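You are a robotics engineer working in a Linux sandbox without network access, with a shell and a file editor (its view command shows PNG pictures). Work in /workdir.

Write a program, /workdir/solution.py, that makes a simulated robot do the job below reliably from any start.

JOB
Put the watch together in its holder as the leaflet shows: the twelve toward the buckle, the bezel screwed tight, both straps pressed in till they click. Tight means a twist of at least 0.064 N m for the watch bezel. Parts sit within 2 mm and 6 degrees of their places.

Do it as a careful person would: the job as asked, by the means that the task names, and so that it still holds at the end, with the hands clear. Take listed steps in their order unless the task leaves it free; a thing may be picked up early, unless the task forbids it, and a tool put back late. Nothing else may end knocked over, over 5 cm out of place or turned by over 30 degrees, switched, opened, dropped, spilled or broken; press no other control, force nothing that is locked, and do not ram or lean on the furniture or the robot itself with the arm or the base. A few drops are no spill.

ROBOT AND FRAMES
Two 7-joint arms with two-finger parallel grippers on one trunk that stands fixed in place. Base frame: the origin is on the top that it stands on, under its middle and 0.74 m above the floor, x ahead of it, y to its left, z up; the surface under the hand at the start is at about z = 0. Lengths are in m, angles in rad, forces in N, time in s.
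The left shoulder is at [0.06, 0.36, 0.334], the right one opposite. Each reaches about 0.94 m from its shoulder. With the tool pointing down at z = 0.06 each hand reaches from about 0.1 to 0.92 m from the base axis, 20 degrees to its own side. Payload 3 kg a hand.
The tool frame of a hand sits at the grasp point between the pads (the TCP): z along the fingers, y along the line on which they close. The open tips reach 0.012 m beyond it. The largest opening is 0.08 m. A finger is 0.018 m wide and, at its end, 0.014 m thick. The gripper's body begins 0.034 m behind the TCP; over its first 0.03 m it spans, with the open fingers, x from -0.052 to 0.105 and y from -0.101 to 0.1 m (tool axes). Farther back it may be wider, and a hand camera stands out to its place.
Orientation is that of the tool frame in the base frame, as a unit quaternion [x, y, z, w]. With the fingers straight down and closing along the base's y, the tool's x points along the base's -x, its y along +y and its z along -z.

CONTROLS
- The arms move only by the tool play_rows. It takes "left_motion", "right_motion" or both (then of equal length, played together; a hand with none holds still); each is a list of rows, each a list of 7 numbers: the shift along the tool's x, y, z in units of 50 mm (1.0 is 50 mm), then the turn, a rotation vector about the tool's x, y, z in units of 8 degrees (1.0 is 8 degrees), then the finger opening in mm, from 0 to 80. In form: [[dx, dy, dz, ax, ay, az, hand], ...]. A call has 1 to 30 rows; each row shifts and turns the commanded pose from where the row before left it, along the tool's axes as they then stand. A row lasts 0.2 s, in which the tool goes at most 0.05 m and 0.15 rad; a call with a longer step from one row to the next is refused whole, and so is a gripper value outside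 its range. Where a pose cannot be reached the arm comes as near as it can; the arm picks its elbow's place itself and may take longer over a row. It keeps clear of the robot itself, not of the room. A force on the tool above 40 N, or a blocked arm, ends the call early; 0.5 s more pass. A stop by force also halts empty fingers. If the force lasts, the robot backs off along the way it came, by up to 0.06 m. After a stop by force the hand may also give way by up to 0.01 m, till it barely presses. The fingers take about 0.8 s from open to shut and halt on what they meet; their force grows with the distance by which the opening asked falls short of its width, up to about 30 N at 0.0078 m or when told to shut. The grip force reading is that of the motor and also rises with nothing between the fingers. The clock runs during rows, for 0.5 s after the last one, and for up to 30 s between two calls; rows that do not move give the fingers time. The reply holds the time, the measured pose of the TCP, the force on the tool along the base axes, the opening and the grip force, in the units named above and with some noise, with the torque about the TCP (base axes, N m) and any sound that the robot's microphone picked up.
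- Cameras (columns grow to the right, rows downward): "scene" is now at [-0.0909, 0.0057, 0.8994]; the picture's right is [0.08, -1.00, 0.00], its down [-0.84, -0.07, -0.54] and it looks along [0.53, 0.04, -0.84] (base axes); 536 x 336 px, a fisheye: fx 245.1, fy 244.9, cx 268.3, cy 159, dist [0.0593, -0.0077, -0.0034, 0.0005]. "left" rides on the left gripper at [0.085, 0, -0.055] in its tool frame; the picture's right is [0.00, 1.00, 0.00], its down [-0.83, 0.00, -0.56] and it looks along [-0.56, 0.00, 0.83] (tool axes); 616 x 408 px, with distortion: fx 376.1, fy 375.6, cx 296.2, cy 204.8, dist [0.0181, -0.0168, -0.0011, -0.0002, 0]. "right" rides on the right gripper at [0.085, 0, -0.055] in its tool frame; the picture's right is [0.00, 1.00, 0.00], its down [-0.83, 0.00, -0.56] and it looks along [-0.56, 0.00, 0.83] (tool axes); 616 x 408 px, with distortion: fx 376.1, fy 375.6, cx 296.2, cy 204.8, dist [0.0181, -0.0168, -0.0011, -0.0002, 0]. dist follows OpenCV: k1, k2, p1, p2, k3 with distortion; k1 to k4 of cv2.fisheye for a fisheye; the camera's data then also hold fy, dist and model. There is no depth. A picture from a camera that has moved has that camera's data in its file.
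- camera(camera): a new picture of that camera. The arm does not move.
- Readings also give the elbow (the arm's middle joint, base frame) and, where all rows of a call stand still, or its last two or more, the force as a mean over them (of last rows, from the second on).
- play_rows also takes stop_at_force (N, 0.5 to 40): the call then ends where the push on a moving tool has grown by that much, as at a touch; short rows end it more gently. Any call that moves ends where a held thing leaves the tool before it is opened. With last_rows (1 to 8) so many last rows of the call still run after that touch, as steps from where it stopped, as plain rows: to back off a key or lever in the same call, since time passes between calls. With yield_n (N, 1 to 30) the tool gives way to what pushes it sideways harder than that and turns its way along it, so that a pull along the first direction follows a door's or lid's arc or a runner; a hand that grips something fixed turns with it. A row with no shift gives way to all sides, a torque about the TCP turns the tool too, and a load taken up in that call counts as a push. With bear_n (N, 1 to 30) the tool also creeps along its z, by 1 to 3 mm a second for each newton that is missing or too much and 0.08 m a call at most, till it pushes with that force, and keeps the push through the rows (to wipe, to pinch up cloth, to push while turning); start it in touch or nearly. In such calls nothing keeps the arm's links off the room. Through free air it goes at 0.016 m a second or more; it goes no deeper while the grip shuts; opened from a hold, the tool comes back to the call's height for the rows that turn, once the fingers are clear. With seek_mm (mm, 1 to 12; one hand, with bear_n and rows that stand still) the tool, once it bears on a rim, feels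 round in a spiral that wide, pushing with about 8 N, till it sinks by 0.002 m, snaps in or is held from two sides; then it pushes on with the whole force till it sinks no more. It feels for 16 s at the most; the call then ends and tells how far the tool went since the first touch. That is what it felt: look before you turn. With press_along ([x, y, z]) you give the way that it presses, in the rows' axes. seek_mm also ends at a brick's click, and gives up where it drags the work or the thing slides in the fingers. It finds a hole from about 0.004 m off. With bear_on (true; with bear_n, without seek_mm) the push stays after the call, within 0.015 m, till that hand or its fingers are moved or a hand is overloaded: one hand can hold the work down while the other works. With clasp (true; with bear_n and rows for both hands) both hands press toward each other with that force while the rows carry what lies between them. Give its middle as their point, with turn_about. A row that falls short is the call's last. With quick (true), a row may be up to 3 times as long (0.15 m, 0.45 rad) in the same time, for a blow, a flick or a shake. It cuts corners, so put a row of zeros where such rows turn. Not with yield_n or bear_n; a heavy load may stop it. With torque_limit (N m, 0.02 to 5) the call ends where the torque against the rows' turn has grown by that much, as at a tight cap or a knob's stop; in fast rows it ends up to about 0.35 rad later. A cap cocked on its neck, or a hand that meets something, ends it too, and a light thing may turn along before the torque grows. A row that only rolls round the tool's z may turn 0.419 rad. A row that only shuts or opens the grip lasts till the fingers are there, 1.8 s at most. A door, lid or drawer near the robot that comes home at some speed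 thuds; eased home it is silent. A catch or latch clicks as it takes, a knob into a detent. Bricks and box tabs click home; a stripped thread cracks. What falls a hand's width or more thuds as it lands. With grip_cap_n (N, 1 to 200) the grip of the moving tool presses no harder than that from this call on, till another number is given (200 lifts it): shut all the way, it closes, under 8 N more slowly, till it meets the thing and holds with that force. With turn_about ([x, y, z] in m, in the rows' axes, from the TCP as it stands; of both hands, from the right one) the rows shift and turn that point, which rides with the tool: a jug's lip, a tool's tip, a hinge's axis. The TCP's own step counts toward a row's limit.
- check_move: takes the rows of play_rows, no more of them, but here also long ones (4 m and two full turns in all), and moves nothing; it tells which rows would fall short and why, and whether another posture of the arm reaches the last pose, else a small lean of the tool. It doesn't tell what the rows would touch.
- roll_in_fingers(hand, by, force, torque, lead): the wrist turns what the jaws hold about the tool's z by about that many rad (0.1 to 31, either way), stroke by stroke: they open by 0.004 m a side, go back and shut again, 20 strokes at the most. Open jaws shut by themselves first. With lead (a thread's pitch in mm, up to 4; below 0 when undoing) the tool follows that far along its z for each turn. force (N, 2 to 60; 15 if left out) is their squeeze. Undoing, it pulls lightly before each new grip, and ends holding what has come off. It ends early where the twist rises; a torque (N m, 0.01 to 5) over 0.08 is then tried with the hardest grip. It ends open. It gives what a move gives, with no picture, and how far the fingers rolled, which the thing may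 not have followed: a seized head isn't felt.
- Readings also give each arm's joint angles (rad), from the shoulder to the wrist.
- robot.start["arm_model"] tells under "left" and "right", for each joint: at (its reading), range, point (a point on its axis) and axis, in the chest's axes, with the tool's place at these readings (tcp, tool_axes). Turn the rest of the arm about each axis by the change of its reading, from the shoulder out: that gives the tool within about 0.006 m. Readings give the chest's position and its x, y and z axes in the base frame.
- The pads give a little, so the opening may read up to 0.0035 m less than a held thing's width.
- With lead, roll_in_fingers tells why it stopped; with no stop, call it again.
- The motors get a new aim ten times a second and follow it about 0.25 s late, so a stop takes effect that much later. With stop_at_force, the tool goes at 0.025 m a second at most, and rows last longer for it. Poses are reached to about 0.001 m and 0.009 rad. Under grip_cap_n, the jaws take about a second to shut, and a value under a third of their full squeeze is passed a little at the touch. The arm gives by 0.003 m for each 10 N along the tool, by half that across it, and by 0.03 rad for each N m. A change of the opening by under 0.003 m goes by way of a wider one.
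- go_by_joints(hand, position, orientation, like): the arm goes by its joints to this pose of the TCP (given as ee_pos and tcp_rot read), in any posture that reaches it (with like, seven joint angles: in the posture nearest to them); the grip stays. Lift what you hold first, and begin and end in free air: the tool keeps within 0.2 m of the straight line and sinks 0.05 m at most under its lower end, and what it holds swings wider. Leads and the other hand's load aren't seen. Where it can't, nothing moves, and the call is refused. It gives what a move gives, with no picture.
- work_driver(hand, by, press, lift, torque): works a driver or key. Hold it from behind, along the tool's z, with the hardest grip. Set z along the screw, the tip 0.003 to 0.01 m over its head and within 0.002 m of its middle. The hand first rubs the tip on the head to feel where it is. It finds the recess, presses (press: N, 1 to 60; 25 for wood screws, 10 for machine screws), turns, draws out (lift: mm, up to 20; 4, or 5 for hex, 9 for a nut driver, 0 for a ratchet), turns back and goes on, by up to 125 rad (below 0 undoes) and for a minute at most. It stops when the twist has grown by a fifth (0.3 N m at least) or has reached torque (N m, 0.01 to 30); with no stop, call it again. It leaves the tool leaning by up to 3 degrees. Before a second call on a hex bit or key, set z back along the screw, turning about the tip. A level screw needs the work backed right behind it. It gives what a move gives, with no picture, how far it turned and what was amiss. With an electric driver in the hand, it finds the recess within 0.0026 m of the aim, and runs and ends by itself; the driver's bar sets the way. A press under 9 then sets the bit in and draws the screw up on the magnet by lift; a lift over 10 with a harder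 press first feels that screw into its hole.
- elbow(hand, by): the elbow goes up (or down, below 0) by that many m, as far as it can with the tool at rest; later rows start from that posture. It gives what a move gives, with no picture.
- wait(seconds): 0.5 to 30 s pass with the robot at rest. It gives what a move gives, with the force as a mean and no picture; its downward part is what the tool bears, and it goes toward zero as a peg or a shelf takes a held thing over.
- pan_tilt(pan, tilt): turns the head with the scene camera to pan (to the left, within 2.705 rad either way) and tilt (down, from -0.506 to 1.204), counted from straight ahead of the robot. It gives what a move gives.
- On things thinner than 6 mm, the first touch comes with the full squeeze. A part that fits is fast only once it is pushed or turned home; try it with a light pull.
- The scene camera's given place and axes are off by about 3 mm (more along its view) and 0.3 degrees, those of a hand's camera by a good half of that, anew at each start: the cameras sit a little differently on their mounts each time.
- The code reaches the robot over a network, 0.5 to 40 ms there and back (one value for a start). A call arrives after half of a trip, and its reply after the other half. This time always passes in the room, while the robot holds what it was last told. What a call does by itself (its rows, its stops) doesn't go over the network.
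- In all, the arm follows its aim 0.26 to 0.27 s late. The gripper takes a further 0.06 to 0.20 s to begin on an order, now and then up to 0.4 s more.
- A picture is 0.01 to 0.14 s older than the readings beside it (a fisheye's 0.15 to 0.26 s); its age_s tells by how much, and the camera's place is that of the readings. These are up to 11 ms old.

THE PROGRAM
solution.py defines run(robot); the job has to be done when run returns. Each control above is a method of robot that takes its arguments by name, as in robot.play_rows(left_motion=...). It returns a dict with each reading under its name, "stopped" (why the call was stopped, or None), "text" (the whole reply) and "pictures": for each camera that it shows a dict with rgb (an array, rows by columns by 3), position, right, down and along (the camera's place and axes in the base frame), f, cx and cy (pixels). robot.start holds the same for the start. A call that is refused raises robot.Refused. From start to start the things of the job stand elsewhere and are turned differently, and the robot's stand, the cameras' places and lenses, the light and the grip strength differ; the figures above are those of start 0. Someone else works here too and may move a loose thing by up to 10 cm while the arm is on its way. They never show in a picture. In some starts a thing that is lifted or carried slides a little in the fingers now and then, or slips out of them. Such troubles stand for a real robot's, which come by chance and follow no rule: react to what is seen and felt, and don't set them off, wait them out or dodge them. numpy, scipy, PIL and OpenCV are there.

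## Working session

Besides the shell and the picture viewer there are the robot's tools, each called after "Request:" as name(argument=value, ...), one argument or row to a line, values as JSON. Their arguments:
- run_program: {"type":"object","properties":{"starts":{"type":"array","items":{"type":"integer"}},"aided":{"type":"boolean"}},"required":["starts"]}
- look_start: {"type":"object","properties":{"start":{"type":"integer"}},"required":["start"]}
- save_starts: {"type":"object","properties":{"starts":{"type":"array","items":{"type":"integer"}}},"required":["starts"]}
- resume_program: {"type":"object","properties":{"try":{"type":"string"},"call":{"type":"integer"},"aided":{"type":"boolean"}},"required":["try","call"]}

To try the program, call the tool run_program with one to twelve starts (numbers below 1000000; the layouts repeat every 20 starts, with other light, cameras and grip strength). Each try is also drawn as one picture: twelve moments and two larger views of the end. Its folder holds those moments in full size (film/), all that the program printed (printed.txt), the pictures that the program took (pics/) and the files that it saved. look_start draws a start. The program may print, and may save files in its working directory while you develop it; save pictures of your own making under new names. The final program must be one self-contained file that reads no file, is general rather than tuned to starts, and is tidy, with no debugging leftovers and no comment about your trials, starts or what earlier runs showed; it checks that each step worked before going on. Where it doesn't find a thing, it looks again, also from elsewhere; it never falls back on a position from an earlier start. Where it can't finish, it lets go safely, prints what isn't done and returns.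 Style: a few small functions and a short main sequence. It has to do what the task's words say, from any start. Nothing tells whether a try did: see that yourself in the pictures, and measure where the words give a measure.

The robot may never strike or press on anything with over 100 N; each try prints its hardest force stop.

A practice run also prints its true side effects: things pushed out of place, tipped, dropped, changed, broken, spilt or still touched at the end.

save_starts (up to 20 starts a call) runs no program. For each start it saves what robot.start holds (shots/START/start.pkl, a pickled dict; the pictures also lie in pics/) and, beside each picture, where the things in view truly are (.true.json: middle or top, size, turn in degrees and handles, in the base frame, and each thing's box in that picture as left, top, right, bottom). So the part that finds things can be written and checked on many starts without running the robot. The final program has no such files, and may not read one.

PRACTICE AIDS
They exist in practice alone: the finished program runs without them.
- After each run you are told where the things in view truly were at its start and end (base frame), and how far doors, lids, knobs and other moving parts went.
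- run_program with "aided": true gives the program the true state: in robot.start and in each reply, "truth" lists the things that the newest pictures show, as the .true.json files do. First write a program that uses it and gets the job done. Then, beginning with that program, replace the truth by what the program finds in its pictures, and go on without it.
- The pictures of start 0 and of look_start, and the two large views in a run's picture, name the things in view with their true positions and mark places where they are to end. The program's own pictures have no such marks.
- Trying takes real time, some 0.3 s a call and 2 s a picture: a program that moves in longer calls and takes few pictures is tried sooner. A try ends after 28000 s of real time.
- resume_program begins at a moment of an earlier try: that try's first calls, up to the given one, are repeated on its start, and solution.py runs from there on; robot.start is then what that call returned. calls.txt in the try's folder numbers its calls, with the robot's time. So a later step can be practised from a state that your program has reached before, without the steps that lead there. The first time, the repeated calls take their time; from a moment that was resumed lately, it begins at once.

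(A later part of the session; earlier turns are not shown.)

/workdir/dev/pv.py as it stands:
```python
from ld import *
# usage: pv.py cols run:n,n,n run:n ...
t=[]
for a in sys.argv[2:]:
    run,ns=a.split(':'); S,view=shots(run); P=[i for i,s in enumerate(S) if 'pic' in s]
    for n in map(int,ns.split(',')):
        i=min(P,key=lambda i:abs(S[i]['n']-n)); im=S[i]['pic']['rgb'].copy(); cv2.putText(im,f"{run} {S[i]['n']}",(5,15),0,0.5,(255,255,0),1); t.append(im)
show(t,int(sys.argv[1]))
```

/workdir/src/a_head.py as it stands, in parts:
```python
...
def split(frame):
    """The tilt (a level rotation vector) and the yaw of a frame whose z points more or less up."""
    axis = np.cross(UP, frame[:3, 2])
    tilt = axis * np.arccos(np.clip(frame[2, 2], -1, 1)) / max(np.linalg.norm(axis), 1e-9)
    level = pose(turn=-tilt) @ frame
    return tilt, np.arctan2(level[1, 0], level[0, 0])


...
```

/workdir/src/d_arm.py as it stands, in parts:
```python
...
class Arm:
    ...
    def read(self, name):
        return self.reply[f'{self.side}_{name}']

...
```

```bash
cd /workdir; f(){ n=$(grep -n DROP runs/$1/log.txt | sed -n ${3:-1}p | cut -d: -f1); sed -n "$((n-2)),$((n+$2))p" runs/$1/log.txt | grep -v CHECK | cut -c1-230; }; cat runs/057_start83/printed.txt; f 057_start83 130 2
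```

```text
DROP buckle strap
buckle strap: it slipped out of the fingers
buckle strap: the fingers did not close on it
DROP long strap
long strap: it slipped out of the fingers
long strap: it slipped out of the fingers
long strap: something is in the way of the fingers
long strap: something is in the way of the fingers
long strap: something is in the way of the fingers
long strap: something is in the way of the fingers
long strap: the right hand did not get where it should (None)
long strap: something is in the way of the fingers
long strap: something is in the way of the fingers
long strap: something is in the way of the fingers
long strap: something is in the way of the fingers
long strap: the right hand did not get where it should (None)
long strap: something is in the way of the fingers
long strap: something is in the way of the fingers
long strap: something is in the way of the fingers
long strap: something is in the way of the fingers
Stopped: the long strap could not be fitted.
Not done: long strap.
calls 1054 robot s 1052 real s 1877
[353  505s]         truth long watch strap [315. 212.  71. -91.   0.]
[354  508s]         truth long watch strap [209. 193.  11. -89.   0.]
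[354  508s] DROP long strap [187.6 159.5  75.3  -0.6 -10.1  89.3]
[356  511s]     grip 32 0.0317 0.1 [-0.3, 0.4, -0.1] [0.0, 0.02, -0.01] right [ 1.   0.4  0.3  2.2 -0.7  0.5  0.3]
[356  511s] > is_clicked long strap
[362  515s]   fit CASE [188.1 100.3  40.6   0.    0.  -90.6] q=0.73 moved [-0.  -0.1 -0.3] [ 0.  0.  0.] q0=0.69
[362  515s]   fit LONG_STRAP [193.7 121.2  32.9  -0.   -5.1  90.3] q=0.45 moved [ 5.3 -4.1  2.3] [-0.1 -5.1  0.9] q0=0.08
[362  515s] < is_clicked False
[367  519s]   fit LONG_STRAP [188.6 132.9  65.    0.3  -2.9  90.8] q=0.27 moved [-0.3 -2.9 -2. ] [ 0.1 -2.8  1.2] q0=0.12
[367  519s]   fit LONG_STRAP [172.9 131.8  70.7  -2.5  -0.6  90. ] q=0.46 moved [-16.   -4.1   3.7] [-2.7 -0.4  0.4] q0=0.12
[367  519s] > search long strap
[367  519s] < search [210.4 139.1  12.6  -1.5  22.9  91. ] [210.3 139.1  12.6  -1.5  22.9  90.9]
[372  526s]   fit LONG_STRAP [210.4 139.2   9.8  -0.3  11.7  91.4] q=0.82 moved [ 0.1  0.2 -2.8] [  1.3 -11.2   0.3] q0=0.72
[372  526s] > drag long strap
[373  526s] > way_out long strap
[373  526s] < way_out [ 0.  0.] [ 4.9  5.1] [  4.6  15.1] [  4.4  25.1] [  4.2  35.1] [  3.9  45.1] [  3.7  55.1] [  3.4  65.1] [  3.2  75.1] [  3.   85.1]
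[375  532s]     settle right 1 calls, err [-0.  -0.1  0.2] at [ 209.7  191.7   75.8    0.1   -0.2 -178.7] 
[376  538s]     play_rows stopped in row 29 (right hand): TOUCH HEARD None [ 209.9  192.2   24.8] [-1.2, -0.4, 0.6] [0.01, 0.01, 0.02] 0.0001 [ 0.6  0.8  0.6  2.  -0.8  0.6 -1.3]
[376  538s]     feel right 1 calls, err [  0.2  -0.6 -13.2] at [ 209.9  192.2   24.8   -0.     0.2 -178.6] True
[377  545s]         truth watch movement [186. 105.  34. -89.   0.]
[377  545s]         truth watch bezel [186. 105.  40. -90.   0.]
[377  545s]         truth buckle strap [186.  35.  34. -90.   0.]
[377  545s]         truth long watch strap [213. 214.  11. -86.   0.]
[377  545s]         truth watch board [236. 105.  18. -90.   0.]
[377  545s]         truth open watch case [184. 105.  35. -90.   0.]
[378  547s]         truth long watch strap [219. 218.  11. -82.   0.]
[379  549s] > is_clicked long strap
[383  553s]         truth dial rim [185. 105.  38. -90.   0.]
[383  553s]         truth watch glass [186. 105.  40. -90.   0.]
[385  555s]   fit CASE [185.4 105.2  41.1   0.    0.  -89.7] q=0.57 moved [-2.7  4.9  0.5] [ 0.   0.   0.9] q0=-0.06
[385  555s]   fit CASE [185.4 105.2  41.1   0.    0.  -89.7] q=0.57 moved [-2.7  4.9  0.5] [ 0.   0.   0.9] q0=-0.06
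[385  555s] > search case
[385  555s] < search [185.4 105.2  41.1   0.5  -0.2 -89.7]
[390  563s]   fit CASE [185.4 105.3  41.    0.    0.  -89.6] q=0.77 moved [-0.   0.1 -0.1] [ 0.   0.   0.1] q0=0.77
[390  563s]   fit LONG_STRAP [ 182.7  128.9   28.8    0.6    0.4   91.3] q=0.24 moved [-2.5 -1.3 -2.2] [ 0.6  0.4  0.9] q0=-0.01
[390  563s] < is_clicked False
[399  569s]   fit LONG_STRAP [227.  166.2   9.2  -0.1  -1.1  98.2] q=0.94 moved [ 12.6 -15.6  -0.6] [-0.1 -1.1  6.8] q0=0.06
[399  569s] > pick_up long strap
[402  570s]   fit LONG_STRAP [227.4 165.4   9.2  -0.1  -1.1  98.3] q=0.94 moved [ 0.4 -0.8  0. ] [-0.   0.   0.1] q0=0.92
[403  575s]     play_rows stopped in row 20 (right hand): TOUCH HEARD None [ 225.6  177.    24.6] [-0.2, -0.6, -0.3] [-0.01, 0.0, 0.0] 0.0341 [ 0.8  0.6  0.4  2.1 -0.5  0.5 -0.1]
[403  575s]     feel right 1 calls, err [-0.9 -0.1 -5.6] at [ 225.6  177.    24.6    0.2    0.    98.1] True
[403  575s]     settle right 0 calls, err [-0.9 -0.1  0.5] at [ 225.6  177.    24.6    0.2    0.    98.1] 
[404  577s]     grip 0 0.0213 9.8 [1.0, -0.7, -0.7] [-0.03, 0.01, -0.03] right [ 0.8  0.6  0.4  2.1 -0.5  0.5 -0.1]
[405  578s]         truth long watch strap [220. 218.  17. -82.   6.]
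[405  578s]     feel right 1 calls, err [ 0.3 -0.4 -0.5] at [ 226.1  176.9   35.1    0.2    0.    98.1] 
[405  578s] > press_in long strap
[405  578s] > lay_out long strap
[406  578s] > lay_down
[407  580s]         truth long watch strap [220. 211.  37. -82.  29.]
[408  582s]     play_rows stopped in row 5 (right hand): the held thing left the tool HEARD None [ 187.7  154.6   75.4] [1.0, -0.1, -1.0] [0.02, -0.01, 0.04] 0.0123 [ 0.8  0.5  0.5  2.3 -0.4  0.5  0. ]
[408  582s]         truth long watch strap [ 213.  192.   11. -101.    0.]
[409  582s]     grip 32 0.0317 0.1 [0.3, 0.4, -0.6] [0.03, 0.02, -0.01] right [ 0.8  0.5  0.5  2.3 -0.4  0.5  0. ]
[409  582s] > is_clicked long strap
[415  586s]   fit CASE [185.5 105.4  40.8   0.    0.  -89.8] q=0.74 moved [ 0.1  0.2 -0.2] [ 0.   0.  -0.1] q0=0.74
[415  586s]   fit LONG_STRAP [189.  129.4  28.    1.5  -0.6  91.7] q=0.28 moved [ 3.7 -1.  -2.8] [ 1.5 -0.6  1.5] q0=0.04
[415  586s] < is_clicked False
[420  590s]   fit LONG_STRAP [178.  142.5  54.5   8.7  -0.9  84. ] q=0.27 moved [-9.6 -1.2 -5.5] [ 8.8 -0.4 -6.9] q0=0.03
[420  590s]   fit LONG_STRAP [ 169.5  137.8   68.3    7.7    0.2   83.3] q=0.39 moved [-18.1  -5.9   8.3] [ 7.7  0.7 -7.6] q0=0.03
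[420  590s] > search long strap
[420  590s] < search [ 202.9  139.9    8.9    0.2    1.3   79.3] [ 202.9  139.9    8.9    0.3    1.5   79.3]
[425  598s]   fit LONG_STRAP [ 203.   139.7    9.3    0.2    1.9   79.3] q=0.82 moved [ 0.1 -0.2  0.4] [-0.1  0.6  0. ] q0=0.81
[425  598s] > drag long strap
[426  598s] > way_out long strap
[426  598s] < way_out [ 0.  0.] [ 1.9  9.8] [  3.7  19.7] [-0.3 25.5] [  1.6  35.3] [  3.4  45.1] [  5.3  55. ] [  1.3  60.8] [  3.2  70.6] [  5.   80.5]
[428  603s]     settle right 1 calls, err [ 0.1  0.9 -0.4] at [ 212.7  190.3   76.4    0.4    0.1  169.2] 
[429  610s]     play_rows stopped in row 28 (right hand): TOUCH HEARD None [ 212.1  190.9   24.7] [-0.2, 0.4, -0.1] [0.0, 0.04, 0.02] 0.0001 [ 0.7  0.7  0.6  2.1 -0.8  0.6 -1.1]
[429  610s]     feel right 1 calls, err [ -0.6   0.5 -12.9] at [ 212.1  190.9   24.7    0.     0.   169.3] True
[430  616s]         truth long watch strap [ 212.  209.   11. -101.    0.]
[431  619s]         truth long watch strap [ 214.  218.   11. -101.    0.]
[432  620s] > is_clicked long strap
[438  626s]   fit CASE [185.4 105.4  40.8   0.    0.  -89.8] q=0.77 moved [-0.  0.  0.] [ 0.  0. -0.] q0=0.76
[438  626s]   fit LONG_STRAP [188.3 128.4  30.3  -0.5   2.2  94.8] q=0.21 moved [ 2.9 -2.  -0.5] [-0.4  2.2  4.6] q0=0.05
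[438  626s] < is_clicked False
[447  631s]   fit LONG_STRAP [204.  166.6   9.8  -1.2  -1.2  79.2] q=0.96 moved [ -2.  -15.8   0.6] [-1.2 -1.2 -0.1] q0=0.32
[447  631s] > drag long strap
[448  631s] > way_out long strap
[448  631s] < way_out [ 0.  0.] [ 1.9  9.8] [  3.7  19.6] [-0.2 25.5] [  1.6  35.3] [  3.5  45.1] [  5.4  55. ] [  7.2  64.8] [  9.1  74.6] [  5.1  80.5]
[449  634s]     settle right 0 calls, err [ 1.  -0.6 -0. ] at [ 214.8  218.5   76.     0.3    0.3  169.3] 
[450  641s]     play_rows stopped in row 29 (right hand): TOUCH HEARD None [ 215.1  218.6   24.8] [0.4, 0.1, -0.6] [0.0, 0.01, 0.01] 0.0001 [ 0.7  0.8  0.6  1.9 -0.8  0.6 -1.2]
[450  641s]     feel right 1 calls, err [  1.3  -0.7 -13. ] at [215.1 218.6  24.8  -0.1   0.4 169.2] True
[451  647s]         truth long watch strap [ 217.  248.   11. -100.    0.]
[452  650s]         truth long watch strap [ 216.  256.   11. -100.    0.]
[453  652s] > is_clicked long strap
[459  657s]   fit CASE [185.5 105.5  40.4   0.    0.  -89.8] q=0.75 moved [ 0.1  0.1 -0.3] [ 0.  0.  0.] q0=0.74
[459  657s]   fit LONG_STRAP [182.3 128.6  29.7   1.8  -0.2  86.8] q=0.19 moved [-3.1 -1.9 -0.7] [ 1.8 -0.1 -3.4] q0=-0.00
[459  657s] < is_clicked False
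[469  662s]   fit LONG_STRAP [ 206.5  204.1    7.7    0.6    0.1   80. ] q=0.94 moved [-0.5 -5.2 -2.1] [ 0.6  0.1  0.8] q0=0.51
[469  662s] > drag long strap
[470  662s] > way_out long strap
[470  662s] < way_out [ 0.  0.] [ 1.7  9.8] [  3.5  19.7] [  5.2  29.5] [  6.9  39.4]
[472  666s]     settle right 1 calls, err [ 0.6 -0.4 -0.5] at [216.3 256.   76.5   0.3  -0.4 170.1] 
[473  672s]     play_rows stopped in row 28 (right hand): TOUCH HEARD None [ 214.7  256.6   24.7] [0.8, -0.6, 0.8] [-0.02, -0.01, 0.0] 0.0001 [ 0.8  0.9  0.6  1.8 -0.7  0.7 -1.2]
[473  672s]     feel right 1 calls, err [ -1.1  -0.7 -13.3] at [ 214.7  256.6   24.7    0.1    0.1  170. ] True
[474  676s]         truth long watch strap [ 219.  270.   11. -100.    0.]
[475  678s] > is_clicked long strap
[481  683s]   fit CASE [185.5 105.4  40.8   0.    0.  -89.8] q=0.76 moved [-0.  -0.1  0.3] [ 0.  0. -0.] q0=0.77
[481  683s]   fit LONG_STRAP [188.6 129.   28.8   0.9  -1.4  90.2] q=0.25 moved [ 3.2 -1.4 -1.9] [ 0.9 -1.4  0. ] q0=0.00
[481  683s] < is_clicked False
[492  689s]   fit LONG_STRAP [ 209.4  217.3    7.7    0.6    1.1   80. ] q=0.92 moved [-0.6 -6.5  0. ] [ 0.6  1.1 -0. ] q0=0.56
[492  689s] > pick_up long strap
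[505  693s]   fit LONG_STRAP [ 210.4  217.5    7.7    0.6    1.1   80.3] q=0.89 moved [ 1.   0.1 -0. ] [ 0.  -0.   0.2] q0=0.77
[506  696s]     play_rows stopped in row 14 (right hand): TOUCH HEARD None [ 210.1  226.9   43. ] [0.1, 0.3, 0.5] [-0.03, 0.03, -0.02] 0.0339 [ 0.9  0.7  0.4  2.  -0.4  0.6  0.2]
[506  696s]     feel right 1 calls, err [  0.5   0.9 -24.4] at [210.1 226.9  43.   -0.3  -0.2  80.1] True
[507  698s] > is_clicked long strap
[513  701s]   fit CASE [185.3 105.7  40.8   0.    0.  -89.7] q=0.75 moved [-0.1  0.2 -0. ] [ 0.   0.   0.1] q0=0.76
[513  701s]   fit LONG_STRAP [ 188.2  128.    30.7    0.5    0.3   92.1] q=0.30 moved [ 3.  -2.6 -0.1] [ 0.5  0.3  1.9] q0=0.07
[513  701s] < is_clicked False
```

```bash
cd /workdir; cat runs/057_start88/printed.txt; grep -n -B14 -A10 -i "above 40\|force on the tool was\|overload\|too great\|N;" runs/057_start88/log.txt | grep -v CHECK | cut -c1-230 | head -60; grep -n "stopped" runs/057_start88/log.txt | grep -v TOUCH | cut -c1-200
```

```text
DROP buckle strap
buckle strap: it slipped out of the fingers
buckle strap: the fingers did not close on it
DROP long strap
long strap: it slipped out of the fingers
The watch is together.
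calls 435 robot s 609 real s 1071
184:[190  292s]     play_rows stopped in row 4 (right hand): the torque grew by the amount asked HEARD None [ 238.   100.1   50.7] [-0.5, -1.0, -0.3] [0.01, -0.03, -0.01] 0.0469 [ 0.8  0.4  0.3  2.4 -
192:[196  300s]     play_rows stopped in row 2 (right hand): the torque grew by the amount asked HEARD None [ 237.5   99.6   51.2] [0.4, 0.1, 0.2] [0.01, -0.01, -0.03] 0.0471 [ 0.7  0.4  0.4  2.4 -0.5
235:[247  360s]     TEXT play_rows stopped in row 1 (right hand): the force on the tool passed its limit at 40 N (the readings are from after the stop); the commanded pose is now the measured one ['st
236:[247  360s]     play_rows stopped in row 1 (right hand): the force on the tool passed its limit at 40 N (the reading HEARD None [ 344.4   37.2   21.2] [-0.8, -0.3, 0.0] [0.05, 0.02, -0.02] 0.025 [
```

```bash
cd /workdir; sed -n 215,275p runs/057_start88/log.txt | grep -v CHECK | cut -c1-330; echo; echo ==== 83; grep -n "40 N" runs/057_start83/log.txt | cut -c1-300; grep -v CHECK runs/057_start83/log.txt | awk -F'[][ ]+' '$2>=500' | grep "TOUCH\|pick_up\|40 N\|truth\|feel" | cut -c1-200 | head -70
```

```text
[218  325s] > lay_out buckle strap
[219  325s] > lay_down
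[220  326s]         truth buckle strap [366. -14.  72. -89.   2.]
[221  328s]         truth buckle strap [346.   2.  12. -87. 179.]
[221  328s] DROP buckle strap [294.2  25.8  76.2  -0.3  -9.7  89.3]
[223  332s]     grip 32 0.0317 0.0 [-0.5, -0.6, 0.2] [-0.03, 0.01, 0.01] right [ 1.   0.3  0.   2.6 -0.6  0.3 -0. ]
[223  332s] > is_clicked buckle strap
[229  336s]   fit CASE [238.2  99.1  41.1   0.    0.  -91. ] q=0.87 moved [ 0.2 -0.2  0.3] [ 0.   0.  -0.1] q0=0.88
[229  336s]   fit BUCKLE_STRAP [239.2  73.1  29.3  -1.5  -0.8 -92. ] q=0.18 moved [ 1.4 -1.  -1.8] [-1.5 -0.8 -1. ] q0=0.05
[229  336s] < is_clicked False
[234  339s]   fit BUCKLE_STRAP [299.6  44.5  77.5   9.1  -1.2 -97. ] q=0.11 moved [ 3.9 -4.9  9.6] [ 8.8 -0.4 -6.4] q0=-0.01
[234  339s]   fit BUCKLE_STRAP [286.5  52.6  78.2  -0.1 -11.9 -95.4] q=0.24 moved [-9.2  3.2 10.2] [  0.1 -11.6  -4.8] q0=-0.01
[234  339s] > search buckle strap
[234  339s] < search [343.6  46.4   9.1  -1.4  -1.4 -87.2] [344.2  31.3  10.3  -0.6   2.8 -87.3]
[239  350s]   fit BUCKLE_STRAP [343.4  46.6   8.9  -1.1  -1.  -87.1] q=0.96 moved [-0.2  0.2 -0.2] [ 0.3  0.5  0.1] q0=0.95
[239  350s] > pick_up buckle strap
[242  351s]   fit BUCKLE_STRAP [343.2  46.4   8.9  -1.1  -1.  -87. ] q=0.97 moved [-0.1 -0.2  0. ] [-0.   0.   0.1] q0=0.97
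[243  356s]     play_rows stopped in row 21 (right hand): TOUCH HEARD None [ 342.1   37.9   21.2] [-0.2, -0.5, 0.2] [-0.02, -0.01, -0.01] 0.034 [ 0.7  0.5  0.2  2.4 -0.3  0.3 -0.5]
[243  356s]     feel right 1 calls, err [-1.4  1.8 -2.1] at [ 342.1   37.9   21.2    0.     0.    93. ] True
[246  359s]     settle right 3 calls, err [-0.6 -0.5  0.5] at [ 344.4   37.2   21.2    0.     0.    93. ] 
[247  360s]     TEXT play_rows stopped in row 1 (right hand): the force on the tool passed its limit at 40 N (the readings are from after the stop); the commanded pose is now the measured one ['stopped in row 1 (right hand): the force on the tool passed its limit at 40 N (the readings are from after the stop); the commanded pose
[247  360s]     play_rows stopped in row 1 (right hand): the force on the tool passed its limit at 40 N (the reading HEARD None [ 344.4   37.2   21.2] [-0.8, -0.3, 0.0] [0.05, 0.02, -0.02] 0.025 [ 0.7  0.5  0.2  2.4 -0.3  0.3 -0.5]
[247  360s]     grip 0 0.025 0.1 [-0.8, -0.3, 0.0] [0.05, 0.02, -0.02] right [ 0.7  0.5  0.2  2.4 -0.3  0.3 -0.5]
[248  361s]     grip 34 0.0339 0.0 [-0.6, 0.5, -0.1] [-0.04, 0.0, -0.01] right [ 0.7  0.5  0.2  2.4 -0.3  0.3 -0.5]
[249  363s] > is_clicked buckle strap
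[255  367s]   fit CASE [238.1  99.4  40.7   0.    0.  -90.9] q=0.88 moved [-0.1  0.3 -0.4] [ 0.   0.   0.1] q0=0.85
[255  367s]   fit BUCKLE_STRAP [234.6  74.3  25.9  -3.4   1.6 -89.9] q=0.24 moved [-3.1 -0.1 -4.9] [-3.4  1.7  1. ] q0=0.03
[255  367s] < is_clicked False
[255  367s] > survey
[261  375s] > search buckle strap
[261  375s] < search [342.8  46.8   9.2  -1.3   0.2 -87. ] [347.3 -27.3  11.2  -1.8  -5.8  94.4]
[266  386s]   fit BUCKLE_STRAP [343.4  46.3   9.3  -1.3  -0.9 -87.1] q=0.95 moved [ 0.6 -0.5  0.1] [ 0.  -1.1 -0.1] q0=0.92
[266  386s] > pick_up buckle strap
[269  388s]   fit BUCKLE_STRAP [343.2  46.3   9.3  -1.3  -0.9 -87. ] q=0.97 moved [-0.2 -0.  -0. ] [-0.   0.   0.1] q0=0.97
[270  393s]     play_rows stopped in row 20 (right hand): TOUCH HEARD None [ 344.5   35.6   21.3] [0.9, -0.2, 0.6] [-0.02, 0.04, -0.03] 0.0339 [ 0.8  0.5  0.1  2.4 -0.2  0.3 -0.5]
[270  393s]     feel right 1 calls, err [ 0.7 -0.5 -2.6] at [344.5  35.6  21.3   0.1  -0.2  92.9] True
[270  393s]     settle right 0 calls, err [ 0.7 -0.5  0.5] at [344.5  35.6  21.3   0.1  -0.2  92.9] 
[271  395s]     grip 0 0.0213 10.1 [1.0, -0.4, -0.9] [0.03, 0.0, 0.0] right [ 0.8  0.5  0.1  2.4 -0.2  0.3 -0.5]
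[272  396s]         truth buckle strap [347.   1.  21. -87. 180.]
[272  396s]     feel right 1 calls, err [ 0.1 -0.9  0.6] at [345.2  35.5  30.7   0.1  -0.2  92.9] 
[272  396s] > press_in buckle strap
[272  396s] > lay_out buckle strap
[273  396s] > lay_down
[274  398s]         truth buckle strap [347.   1.  67. -87. 180.]
[275  400s]         truth buckle strap [237.  17.  65. -91. 179.]
[275  400s]     settle right 0 calls, err [-0.3 -0.1 -0.2] at [ 237.6   51.7   76.2    1.5    0.5   89. ] 
[276  405s]     play_rows stopped in row 18 (right hand): TOUCH HEARD None [ 237.    50.8   43. ] [-0.3, -0.5, 0.5] [-0.01, 0.02, -0.02] 0.0213 [ 0.9  0.4  0.2  2.6 -0.2  0.2 -0.2]
[276  405s]         truth buckle strap [236.  17.  33. -91. 179.]
[276  405s]     feel right 1 calls, err [ 0.6  0.5 -0.5] at [ 237.    50.8   43.     1.4    0.6   89. ] True
[277  406s]     grip 32 0.0321 0.2 [0.0, -0.6, -0.4] [0.02, 0.02, 0.04] right [ 0.9  0.4  0.2  2.6 -0.2  0.2 -0.2]
[278  407s] > is_clicked buckle strap
[284  411s]   fit CASE [238.2  99.2  41.    0.    0.  -90.9] q=0.89 moved [ 0.1 -0.3  0.2] [ 0.  0.  0.] q0=0.88
[284  411s]   fit BUCKLE_STRAP [237.2  71.9  31.8   0.4  -0.2 -90.8] q=0.60 moved [-0.6 -2.2  0.8] [ 0.4 -0.2  0. ] q0=0.37
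[284  411s] < is_clicked False
[289  414s]   fit BUCKLE_STRAP [237.1  61.6  31.   -1.1  -0.4 -91. ] q=0.95 moved [ 0.  -0.2 -0.3] [-1.  -0.4  0. ] q0=0.90
[289  414s] > pick_up buckle strap
[292  416s]   fit BUCKLE_STRAP [237.   61.4  31.   -1.1  -0.4 -91. ] q=0.95 moved [-0.2 -0.2  0. ] [ 0.  -0.  -0.1] q0=0.94
[293  420s]     feel right 1 calls, err [ 0.  -1.7 -0.8] at [238.5  37.5  40.1   0.2  -0.   89.1] 
[295  422s]     settle right 2 calls, err [ 0.3  0.2  0.3] at [236.5  37.2  39.    0.2  -0.   89.1] 
[296  424s]     grip 0 0.0204 11.5 [0.5, -0.9, 0.7] [0.02, 0.02, 0.01] right [ 0.9  0.4  0.2  2.6 -0.3  0.2 -0.2]
[297  425s]         truth buckle strap [236.  17.  43. -91. 179.]

==== 83
246:[268  402s]     TEXT play_rows stopped in row 1 (right hand): the force on the tool passed its limit at 40 N (the readings are from after the stop); the commanded pose is now the measured one ['stopped in row 1 (right hand): the force on the tool passed its limit at 40 N (the readings are from a
247:[268  402s]     play_rows stopped in row 1 (right hand): the force on the tool passed its limit at 40 N (the reading HEARD None [299.4 -58.9  21.2] [0.9, 0.3, 0.5] [-0.01, 0.0, 0.03] 0.0313 [ 0.6  0.4  0.2  2.7 -0.5  0.1 -0.5]
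[506  696s]     play_rows stopped in row 14 (right hand): TOUCH HEARD None [ 210.1  226.9   43. ] [0.1, 0.3, 0.5] [-0.03, 0.03, -0.02] 0.0339 [ 0.9  0.7  0.4  2.  -0.4  0.6  0.2]
[506  696s]     feel right 1 calls, err [  0.5   0.9 -24.4] at [210.1 226.9  43.   -0.3  -0.2  80.1] True
[523  706s] > pick_up long strap
[537  714s]     play_rows stopped in row 13 (right hand): TOUCH HEARD None [ 210.4  227.2   43.1] [-0.3, -0.3, 0.3] [0.01, 0.03, 0.01] 0.0339 [ 0.9  0.7  0.4  2.  -0.4  0.6  0.2]
[537  714s]     feel right 1 calls, err [  0.3   0.8 -24.3] at [210.4 227.2  43.1  -0.1   0.1  80. ] True
[554  724s] > pick_up long strap
[568  732s]     play_rows stopped in row 13 (right hand): TOUCH HEARD None [ 212.7  227.1   43. ] [0.1, -1.0, 0.1] [0.03, 0.0, 0.01] 0.0339 [ 0.9  0.7  0.4  2.  -0.4  0.6  0.2]
[568  732s]     feel right 1 calls, err [ -0.2  -1.5 -24.2] at [212.7 227.1  43.   -0.3   0.   80.3] True
[586  742s] > pick_up long strap
[600  750s]     play_rows stopped in row 13 (right hand): TOUCH HEARD None [ 210.5  226.6   42.9] [0.8, 0.0, 0.7] [0.04, -0.01, 0.01] 0.0339 [ 0.9  0.7  0.4  2.  -0.4  0.6  0.2]
[600  750s]     feel right 1 calls, err [  0.6   0.3 -24.3] at [210.5 226.6  42.9  -0.    0.   79.8] True
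[633  773s] > pick_up long strap
[647  781s]     play_rows stopped in row 13 (right hand): TOUCH HEARD None [ 211.   227.4   43. ] [0.2, 1.5, -0.3] [0.01, -0.03, 0.01] 0.0339 [ 1.3  0.6  0.   2.  -0.   0.5 -0.1]
[647  781s]     feel right 1 calls, err [ -0.2   0.2 -24.1] at [ 211.   227.4   43.     0.     0.2   80.3] True
[664  791s] > pick_up long strap
[678  798s]     play_rows stopped in row 13 (right hand): TOUCH HEARD None [ 211.2  227.5   43. ] [0.1, 0.2, 1.0] [-0.01, 0.04, 0.0] 0.0339 [ 1.2  0.6  0.1  2.  -0.1  0.5 -0. ]
[678  798s]     feel right 1 calls, err [ -0.3   0.1 -24.3] at [ 211.2  227.5   43.     0.2    0.1   80.2] True
[695  809s] > pick_up long strap
[709  816s]     play_rows stopped in row 13 (right hand): TOUCH HEARD None [ 210.2  227.8   43.2] [-0.1, -0.7, 0.0] [0.02, 0.03, -0.04] 0.0343 [ 1.2  0.6  0.1  2.  -0.1  0.5 -0. ]
[709  816s]     feel right 1 calls, err [ -0.3   1.3 -24.5] at [210.2 227.8  43.2  -0.1  -0.1  80.3] True
[726  826s] > pick_up long strap
[740  834s]     play_rows stopped in row 14 (right hand): TOUCH HEARD None [ 211.1  226.8   43.1] [0.8, -0.9, 0.4] [-0.02, 0.0, 0.03] 0.034 [ 1.2  0.6  0.1  2.  -0.1  0.5 -0. ]
[740  834s]     feel right 1 calls, err [  0.4   0.1 -24.2] at [211.1 226.8  43.1  -0.2   0.   80.1] True
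[795  868s] > pick_up long strap
[826  889s]     play_rows stopped in row 13 (right hand): TOUCH HEARD None [ 210.3  227.3   42.9] [0.4, -1.0, 0.6] [0.01, -0.03, 0.02] 0.034 [ 1.2  0.6  0.1  2.  -0.1  0.5 -0. ]
[826  889s]     feel right 1 calls, err [  0.    0.8 -24.1] at [210.3 227.3  42.9  -0.1   0.2  80. ] True
[867  917s] > pick_up long strap
[898  938s]     play_rows stopped in row 14 (right hand): TOUCH HEARD None [ 211.7  228.3   43. ] [0.4, -0.5, 0.0] [-0.02, 0.05, 0.02] 0.034 [ 1.2  0.6  0.1  2.  -0.1  0.5 -0. ]
[898  938s]     feel right 1 calls, err [ -1.2  -0.2 -24.1] at [ 211.7  228.3   43.     0.2    0.3   80.2] True
[939  965s] > pick_up long strap
[970  986s]     play_rows stopped in row 14 (right hand): TOUCH HEARD None [ 210.7  228.4   43. ] [-0.3, 0.5, 1.1] [-0.02, 0.04, 0.0] 0.034 [ 1.2  0.6  0.1  2.  -0.1  0.5 -0. ]
[970  986s]     feel right 1 calls, err [ -1.1   0.4 -24.5] at [210.7 228.4  43.    0.1  -0.1  80. ] True
[1011 1014s] > pick_up long strap
[1042 1034s]     play_rows stopped in row 14 (right hand): TOUCH HEARD None [ 211.2  227.4   43.1] [0.1, 0.3, 1.3] [0.01, 0.0, 0.02] 0.034 [ 1.2  0.6  0.1  2.  -0.1  0.5 -0. ]
[1042 1034s]     feel right 1 calls, err [ -0.1  -0.3 -24.4] at [ 211.2  227.4   43.1    0.2    0.1   79.6] True
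```

```bash
cd /workdir/dev; python pv.py 2 057_start83:490,505 057_start88:243,255
```

```text
(no output)
```

View /workdir/pics/z.png

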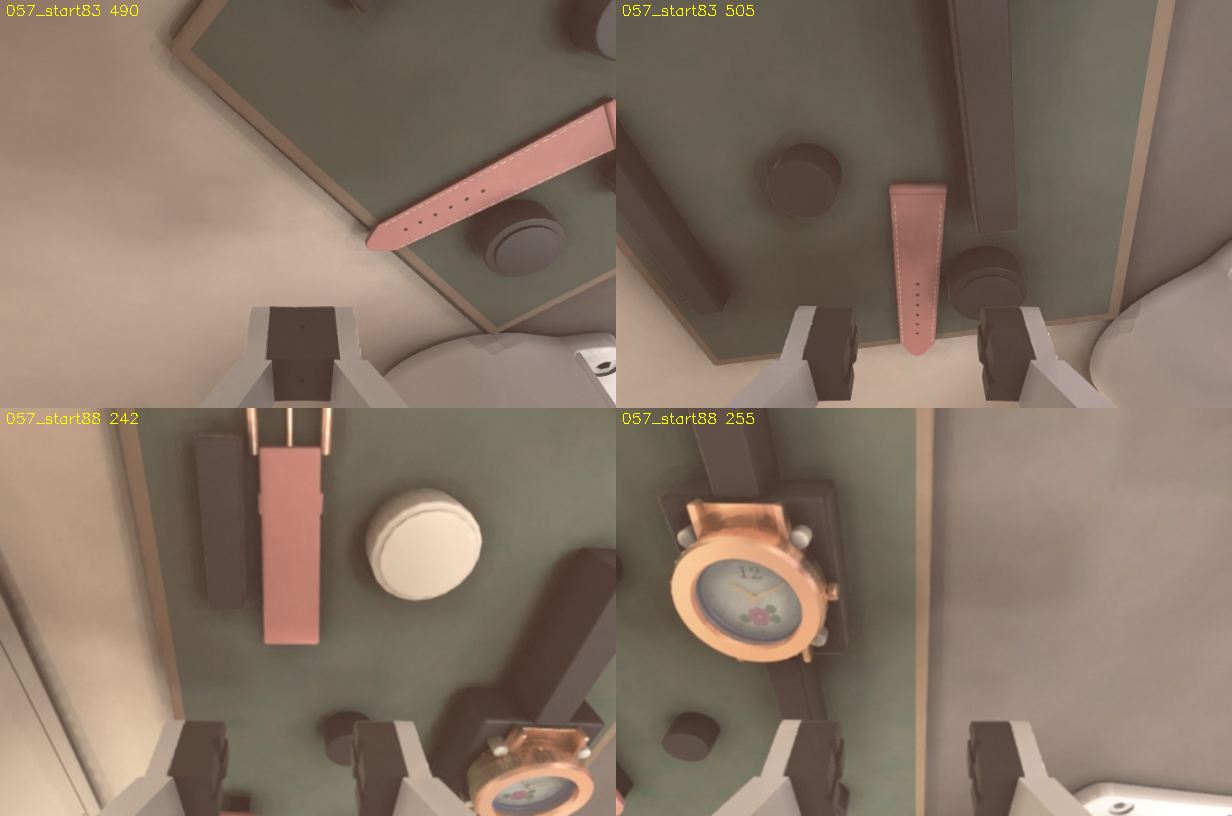

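```bash
cd /workdir; grep CHECK runs/057_start83/log.txt | awk -F'[][ ]+' '$2>=492 && $2<=505' | cut -c1-330; grep -h -o "hardest press[^']*" runs/057_start8[38]/log.txt runs/043_start40/log.txt | sort | uniq -c; grep "40 N" runs/057_start88/log.txt | head -1 | cut -c200-900; ls runs/057_start88
```

```text
[493  689s]     CHECK ['right_motion'] right hand would fall short: row 2, 3, 4, 5 (row 2: the arm would meet the robot's body; short by 0.025 m and 0.454 rad; another posture of the arm reaches the last pose)
[495  690s]     CHECK ['right_motion'] right hand would fall short: row 2, 3, 4, 5 (row 2: the arm would meet the robot's body; short by 0.025 m and 0.454 rad; another posture of the arm reaches the last pose)
[496  690s]     CHECK ['right_motion'] right hand would fall short: row 3, 4, 5, 6, 7, 8 (row 3: the arm would meet the robot's body; short by 0.012 m and 0.506 rad; another posture of the arm reaches the last pose)
[497  690s]     CHECK ['right_motion'] right hand would fall short: row 3, 4 (row 3: the arm would meet the robot's body; short by 0.048 m and 0.017 rad; another posture of the arm reaches the last pose)
[498  690s]     CHECK ['right_motion'] right hand would fall short: row 3, 4, 5, 6, 7, 8 (row 3: the arm would meet the robot's body; short by 0.006 m and 0.559 rad; another posture of the arm reaches the last pose)
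[499  690s]     CHECK ['right_motion'] right hand would fall short: row 2, 3, 4 (row 2: the arm would meet the robot's body; short by 0.005 m and 0.227 rad; another posture of the arm reaches the last pose)
[500  690s]     CHECK ['right_motion'] right hand would fall short: row 3, 4, 5, 6, 7, 8 (row 3: the arm would meet the robot's body; short by 0.006 m and 0.559 rad; another posture of the arm reaches the last pose)
[501  690s]     CHECK ['right_motion'] right hand would fall short: row 2, 3, 4, 5 (row 2: the arm would meet the robot's body; short by 0.016 m and 0.401 rad; another posture of the arm reaches the last pose)
[502  690s]     CHECK ['right_motion'] right hand would fall short: row 3, 4, 5, 6, 7, 8 (row 3: the arm would meet the robot's body; short by 0.01 m and 0.541 rad; another posture of the arm reaches the last pose)
ed in row 1 (right hand): the force on the tool passed its limit at 40 N (the readings are from after the stop); the commanded pose is now the measured one']
calls.txt
film
film.png
log.txt
pics
printed.txt
shots.pkl
solution.py
```

```bash
cd /workdir; grep -v CHECK runs/057_start80/log.txt | awk -F'[][ ]+' '$2>=215' | cut -c1-200 | head -70; cd dev; python pv.py 2 057_start80:232,236,246,250
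```

```text
[216  310s]     settle left 3 calls, err [-0.2  0.1 -0. ] at [238.3   0.   52.3   0.2   0.2 -20. ] 
[217  311s]     grip 0 0.0469 9.6 [0.5, 0.2, -0.7] [0.01, 0.0, -0.02] left [ 1.   0.2  0.1  2.7 -0.1  0.2  0.8]
[218  316s]         truth watch bezel [ 238.    0.   41. -150.    0.]
[219  317s]     grip 61 0.0612 0.1 [0.2, 0.4, 0.9] [0.02, 0.0, -0.03] left [ 0.5  0.3  0.5  2.7 -0.6  0.2 -1.2]
[232  334s]     settle left 12 calls, err [ 0.3 -1.  -0.1] at [237.5  -0.9  52.4  -0.1   0.4 -19.9] 
[233  336s]         truth dial rim [238.  -1.  38. -89.   0.]
[233  336s]         truth watch glass [238.  -1.  40. -88.   0.]
[233  336s]     grip 0 0.0473 9.9 [-0.5, -0.1, 0.2] [0.02, -0.01, -0.02] left [ 1.   0.3  0.1  2.7 -0.1  0.2  0.8]
[234  340s]         truth watch movement [238.  -1.  34. -87.   0.]
[234  340s]         truth watch bezel [238.  -1.  40.  70.   0.]
[235  342s]     grip 61 0.0607 0.0 [-0.3, 0.3, -0.7] [0.03, 0.02, 0.0] left [ 0.5  0.3  0.5  2.7 -0.6  0.3 -1.2]
[238  349s]     settle left 2 calls, err [-0.1 -0.   0.8] at [238.2  -0.1  51.5  -0.3   0.1 -19.8] 
[239  351s]     grip 0 0.047 9.8 [0.2, 0.9, -0.3] [0.03, 0.0, 0.01] left [ 1.   0.3  0.1  2.7 -0.1  0.2  0.8]
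[240  356s]         truth watch bezel [238.   0.  40. -70.   0.]
[241  356s]     grip 61 0.0614 0.0 [0.4, -0.8, -0.2] [0.0, -0.04, -0.01] left [ 0.4  0.3  0.5  2.7 -0.7  0.3 -1.2]
[242  361s]     settle left 0 calls, err [-0.2  0.2  0.2] at [238.4   0.1  52.1   0.2   0.2 -19.9] 
[243  363s]     grip 0 0.047 9.6 [0.0, -0.3, 0.0] [0.01, 0.0, 0.0] left [ 1.   0.3  0.1  2.7 -0.1  0.2  0.9]
[244  365s]     play_rows stopped in row 4 (left hand): the torque grew by the amount asked HEARD None [ 238.4    0.    52. ] [0.3, -0.7, 0.6] [-0.02, 0.0, 0.01] 0.047 [ 0.9  0.3  0.2  2.7 -0.2  0.2  
[244  365s]         truth watch bezel [238.   0.  40. -87.   0.]
[245  367s]     play_rows  HEARD None [238.3  -0.2  52. ] [0.0, 0.4, -0.8] [0.0, -0.01, 0.04] 0.0467 [ 0.8  0.3  0.2  2.7 -0.3  0.2  0.4]
[245  367s]         truth watch bezel [238.   0.  40. -91.   0.]
[246  368s]     grip 61 0.0607 0.0 [0.7, -0.6, -0.2] [0.01, -0.03, -0.01] left [ 0.8  0.3  0.2  2.7 -0.3  0.2  0.4]
[251  374s]     settle left 4 calls, err [ 0.3  0.4 -0. ] at [238.    0.4  52.3   0.2   0.3 -20.1] 
[252  376s]     grip 0 0.047 9.8 [0.3, -0.2, -0.6] [-0.01, 0.0, 0.01] left [ 0.9  0.3  0.1  2.7 -0.1  0.2  0.9]
[253  377s]     play_rows stopped in row 2 (left hand): the torque grew by the amount asked HEARD None [ 238.1    0.6   52.4] [-0.5, 0.0, -0.5] [0.02, 0.01, -0.03] 0.0469 [ 0.9  0.3  0.1  2.7 -0.2  0.
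[253  377s]         truth watch movement [238.   1.  34. -86.   0.]
[253  377s]         truth dial rim [238.   0.  38. -87.   0.]
[253  377s]         truth watch glass [238.   0.  40. -86.   0.]
[253  377s]         truth watch bezel [238.   1.  40. -85.   0.]
[254  379s]     play_rows  HEARD None [ 238.     0.6   52.6] [-0.8, -1.2, 0.4] [-0.04, 0.03, 0.18] 0.0464 [ 0.9  0.3  0.2  2.7 -0.2  0.2  0.6]
[254  379s]         truth watch movement [238.   1.  34. -88.   0.]
[254  379s]         truth dial rim [238.   0.  38. -89.   0.]
[254  379s]         truth watch glass [238.   0.  40. -89.   0.]
[254  379s]         truth watch bezel [238.   1.  40. -91.   0.]
[255  380s]     grip 61 0.0605 0.2 [-0.3, -0.3, 0.2] [0.02, 0.01, 0.01] left [ 0.9  0.3  0.2  2.7 -0.2  0.2  0.6]
[256  381s] > looks_seated bezel
[262  385s]   fit CASE [237.9   0.3  40.7   0.    0.  -91.1] q=0.89 moved [-0.2  0.3 -0.6] [ 0.   0.  -0.9] q0=0.79
[262  385s]   fit BEZEL [238.1   0.4  35.7   0.    0.  -91.1] q=0.80 moved [ 0.1  0.1  0. ] [ 0.  0. -0.] q0=0.80
[262  385s] < looks_seated True
[267  389s]   fit BUCKLE_STRAP [367.  -68.1  20.2  -0.6  -0.2 -90.1] q=0.90 moved [-0.8 -1.6 -3.1] [-0.7 -0.5 -0. ] q0=0.45
[267  389s] > pick_up buckle strap
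[270  391s]   fit BUCKLE_STRAP [367.2 -67.6  20.2  -0.6  -0.2 -90.3] q=0.90 moved [ 0.2  0.5 -0. ] [ 0.  -0.  -0.1] q0=0.89
[271  395s]     feel left 1 calls, err [ 1.1  0.9 -0.4] at [365.7 -91.   28.8  -0.3 -10.1 -90.5] 
[272  396s]     settle left 1 calls, err [-0.1 -0.  -0.4] at [364.8 -92.2  28.6  -0.3 -10.1 -90.5] 
[273  398s]     grip 0 0.0203 10.3 [-0.7, -0.5, 0.0] [0.01, -0.03, 0.01] left [ 0.9  0.6  0.1  2.2 -0.6  0.3 -0.1]
[274  400s]         truth buckle strap [ 366. -113.   34.  -89.    1.]
[274  400s]     feel left 1 calls, err [ 0.3 -0.5  0.1] at [364.2 -91.9  38.5  -0.3 -10.1 -90.5] 
[274  400s] > press_in buckle strap
[274  400s] > lay_out buckle strap
[275  400s] > lay_down
[276  401s]         truth buckle strap [ 366. -113.   71.  -89.    2.]
[277  404s]         truth buckle strap [ 273.  -80.   22. -141.   84.]
[277  404s] DROP buckle strap [250.6 -64.6  76.2   0.3  -9.8 -91.4]
[279  408s]     grip 32 0.0323 0.1 [-0.3, -0.8, -0.1] [-0.02, 0.0, 0.0] left [ 1.   0.3  0.1  2.5 -0.6  0.3  0.1]
[279  408s] > is_clicked buckle strap
[285  411s]   fit CASE [238.1   0.3  40.8   0.    0.  -91.1] q=0.88 moved [ 0.1 -0.   0.1] [ 0.  0. -0.] q0=0.89
[285  411s]   fit BUCKLE_STRAP [234.9 -23.9  26.9  -2.4   1.5 -90.9] q=0.29 moved [-2.7  0.8 -3.9] [-2.4  1.5  0.2] q0=-0.14
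[285  411s] < is_clicked False
[290  415s]   fit BUCKLE_STRAP [267.1 -38.3  67.5  -1.4   2.2 -99. ] q=0.09 moved [14.9  1.9 -0. ] [-1.8  1.9 -8. ] q0=0.01
[290  415s]   fit BUCKLE_STRAP [ 273.3  -38.2   77.8   18.8    4.2 -101.3] q=0.11 moved [ 21.    2.1  10.3] [ 18.1   5.7 -10.3] q0=0.01
[290  415s] > search buckle strap
[290  415s] < search [ 301.7  -42.5   31.4   15.3   16.1 -142.4] [ 312.7  -58.6    4.8   11.1    8.4 -138.1]
[295  425s]   fit BUCKLE_STRAP [ 301.5  -43.    30.7   15.9   16.5 -142.6] q=0.38 moved [-0.2 -0.5 -0.6] [ 0.5  0.5 -0.3] q0=0.35
[295  425s]   fit BUCKLE_STRAP [ 301.4  -43.1   30.8   16.2   16.8 -142.6] q=0.38 moved [-0.4 -0.6 -0.5] [ 0.9  0.8 -0.3] q0=0.35
[300  429s]   fit BUCKLE_STRAP [ 309.7  -57.2    5.4   17.3   15.  -140. ] q=0.33 moved [-3.   1.4  0.5] [ 5.8  7.  -1.6] q0=-0.02
[300  429s]   fit BUCKLE_STRAP [ 309.8  -56.4    6.6   19.5   17.1 -139.9] q=0.33 moved [-3.   2.2  1.7] [ 8.   9.1 -1.5] q0=-0.02
[300  429s] > survey
[306  437s] > search buckle strap
[306  437s] < search [368.5  56.5  22.8  -2.    3.9  92.9] [372.  147.5  39.1   2.  -18.3 -91.4]
[311  448s]   fit BUCKLE_STRAP [367.7  56.1  19.2   4.6  -0.9  92.2] q=0.64 moved [-0.8 -0.4 -3.7] [ 6.6 -4.8 -0.9] q0=0.31
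```

```bash
cd /workdir/dev; python pv.py 2 057_start80:293,295,303,306
```

```text
(no output)
```

View /workdir/pics/z.png

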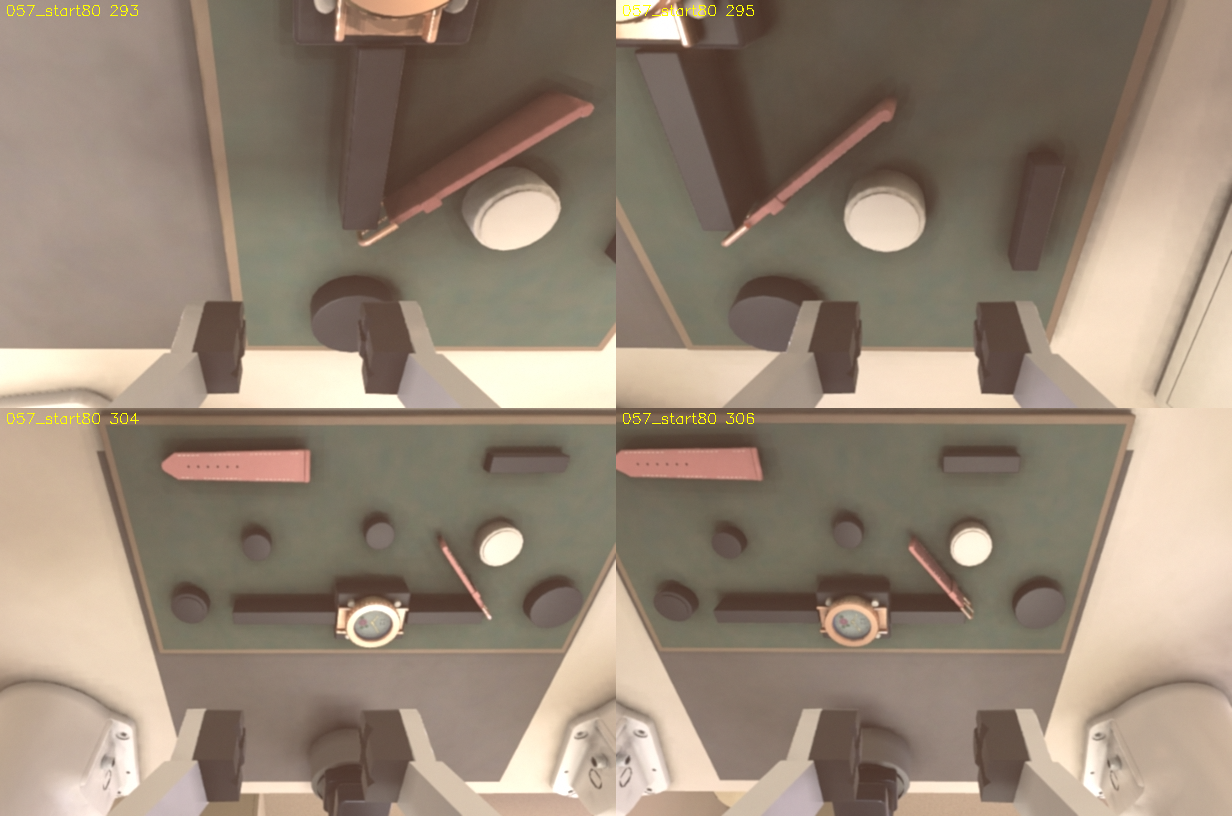

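```bash
cd /workdir; cat > dev/t60.py <<'E'
import glob,re
for f in sorted(glob.glob('/workdir/runs/0[2-9]*/log.txt')):
    L=open(f).read().split('\n')
    for i,l in enumerate(L):
        if 'DROP' in l and 'strap' in l or ('left the tool' in l and 'TEXT' not in l):
            # last truth of a strap before next pick_up/drag
            last=None; prev=None
            for m in L[max(0,i-12):i+1]:
                if 'truth' in m and 'strap' in m: last=m
            for m in L[i+1:]:
                if '> pick_up' in m or '> drag' in m or '> search' in m: break
                if 'truth' in m and 'strap' in m: last=m
            ctx=[m for m in L[:i] if '] > ' in m][-1].split('> ')[1]
            print(f.split('/')[3], 'DROP' if 'DROP' in l else 'slip', ctx[:22].ljust(22), last and last.split('truth')[1])
E
python dev/t60.py
```

```text
023_start28 slip survey                  buckle strap [424. 378.   3. -95.   0.]
025_start108 slip drop_in movement       None
027_start44 slip nudge                  None
030_start21 slip pick_up buckle strap    buckle strap [ 380. -111.   18.  -91.   41.]
030_start22 slip press_in long strap     long watch strap [395. 110.  11. -94. 179.]
037_start11 slip lay_down                buckle strap [384.  -8.  12. -91.   0.]
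037_start17 slip lay_down                buckle strap [347. -54.  12. -95.   0.]
042_start17 slip pick_up buckle strap   None
043_start40 slip lay_down                buckle strap [274. -83.  12. -85. 179.]
043_start40 slip pick_up buckle strap   None
043_start54 slip pick_up long strap     None
045_start54 slip lay_down                long watch strap [234. 292.  33. -92.   1.]
047_start74 slip lay_down                long watch strap [234. 291.  33. -92.   0.]
057_start80 DROP lay_down                buckle strap [ 273.  -80.   22. -141.   84.]
057_start83 DROP lay_down                buckle strap [285.  -9.  12. -77.   0.]
057_start83 DROP lay_down                long watch strap [209. 193.  11. -89.   0.]
057_start83 slip lay_down                long watch strap [ 213.  192.   11. -101.    0.]
057_start84 DROP lay_down                buckle strap [157. -36.  12. -91.   0.]
057_start84 DROP lay_down                long watch strap [242. 153.  11. -92. 179.]
057_start88 DROP lay_down                buckle strap [346.   2.  12. -87. 179.]
057_start88 DROP lay_down                long watch strap [332. 207.  11. -80.   0.]
057_start94 DROP lay_down                buckle strap [340. 103.  12. -98. 179.]
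057_start99 DROP lay_down                buckle strap [ 232.  -76.   12. -115.    0.]
057_start99 DROP lay_down                long watch strap [289. 108.  11. -85.   0.]
057_start99 slip lay_down                long watch strap [277. 131.  11. -90.   0.]
```

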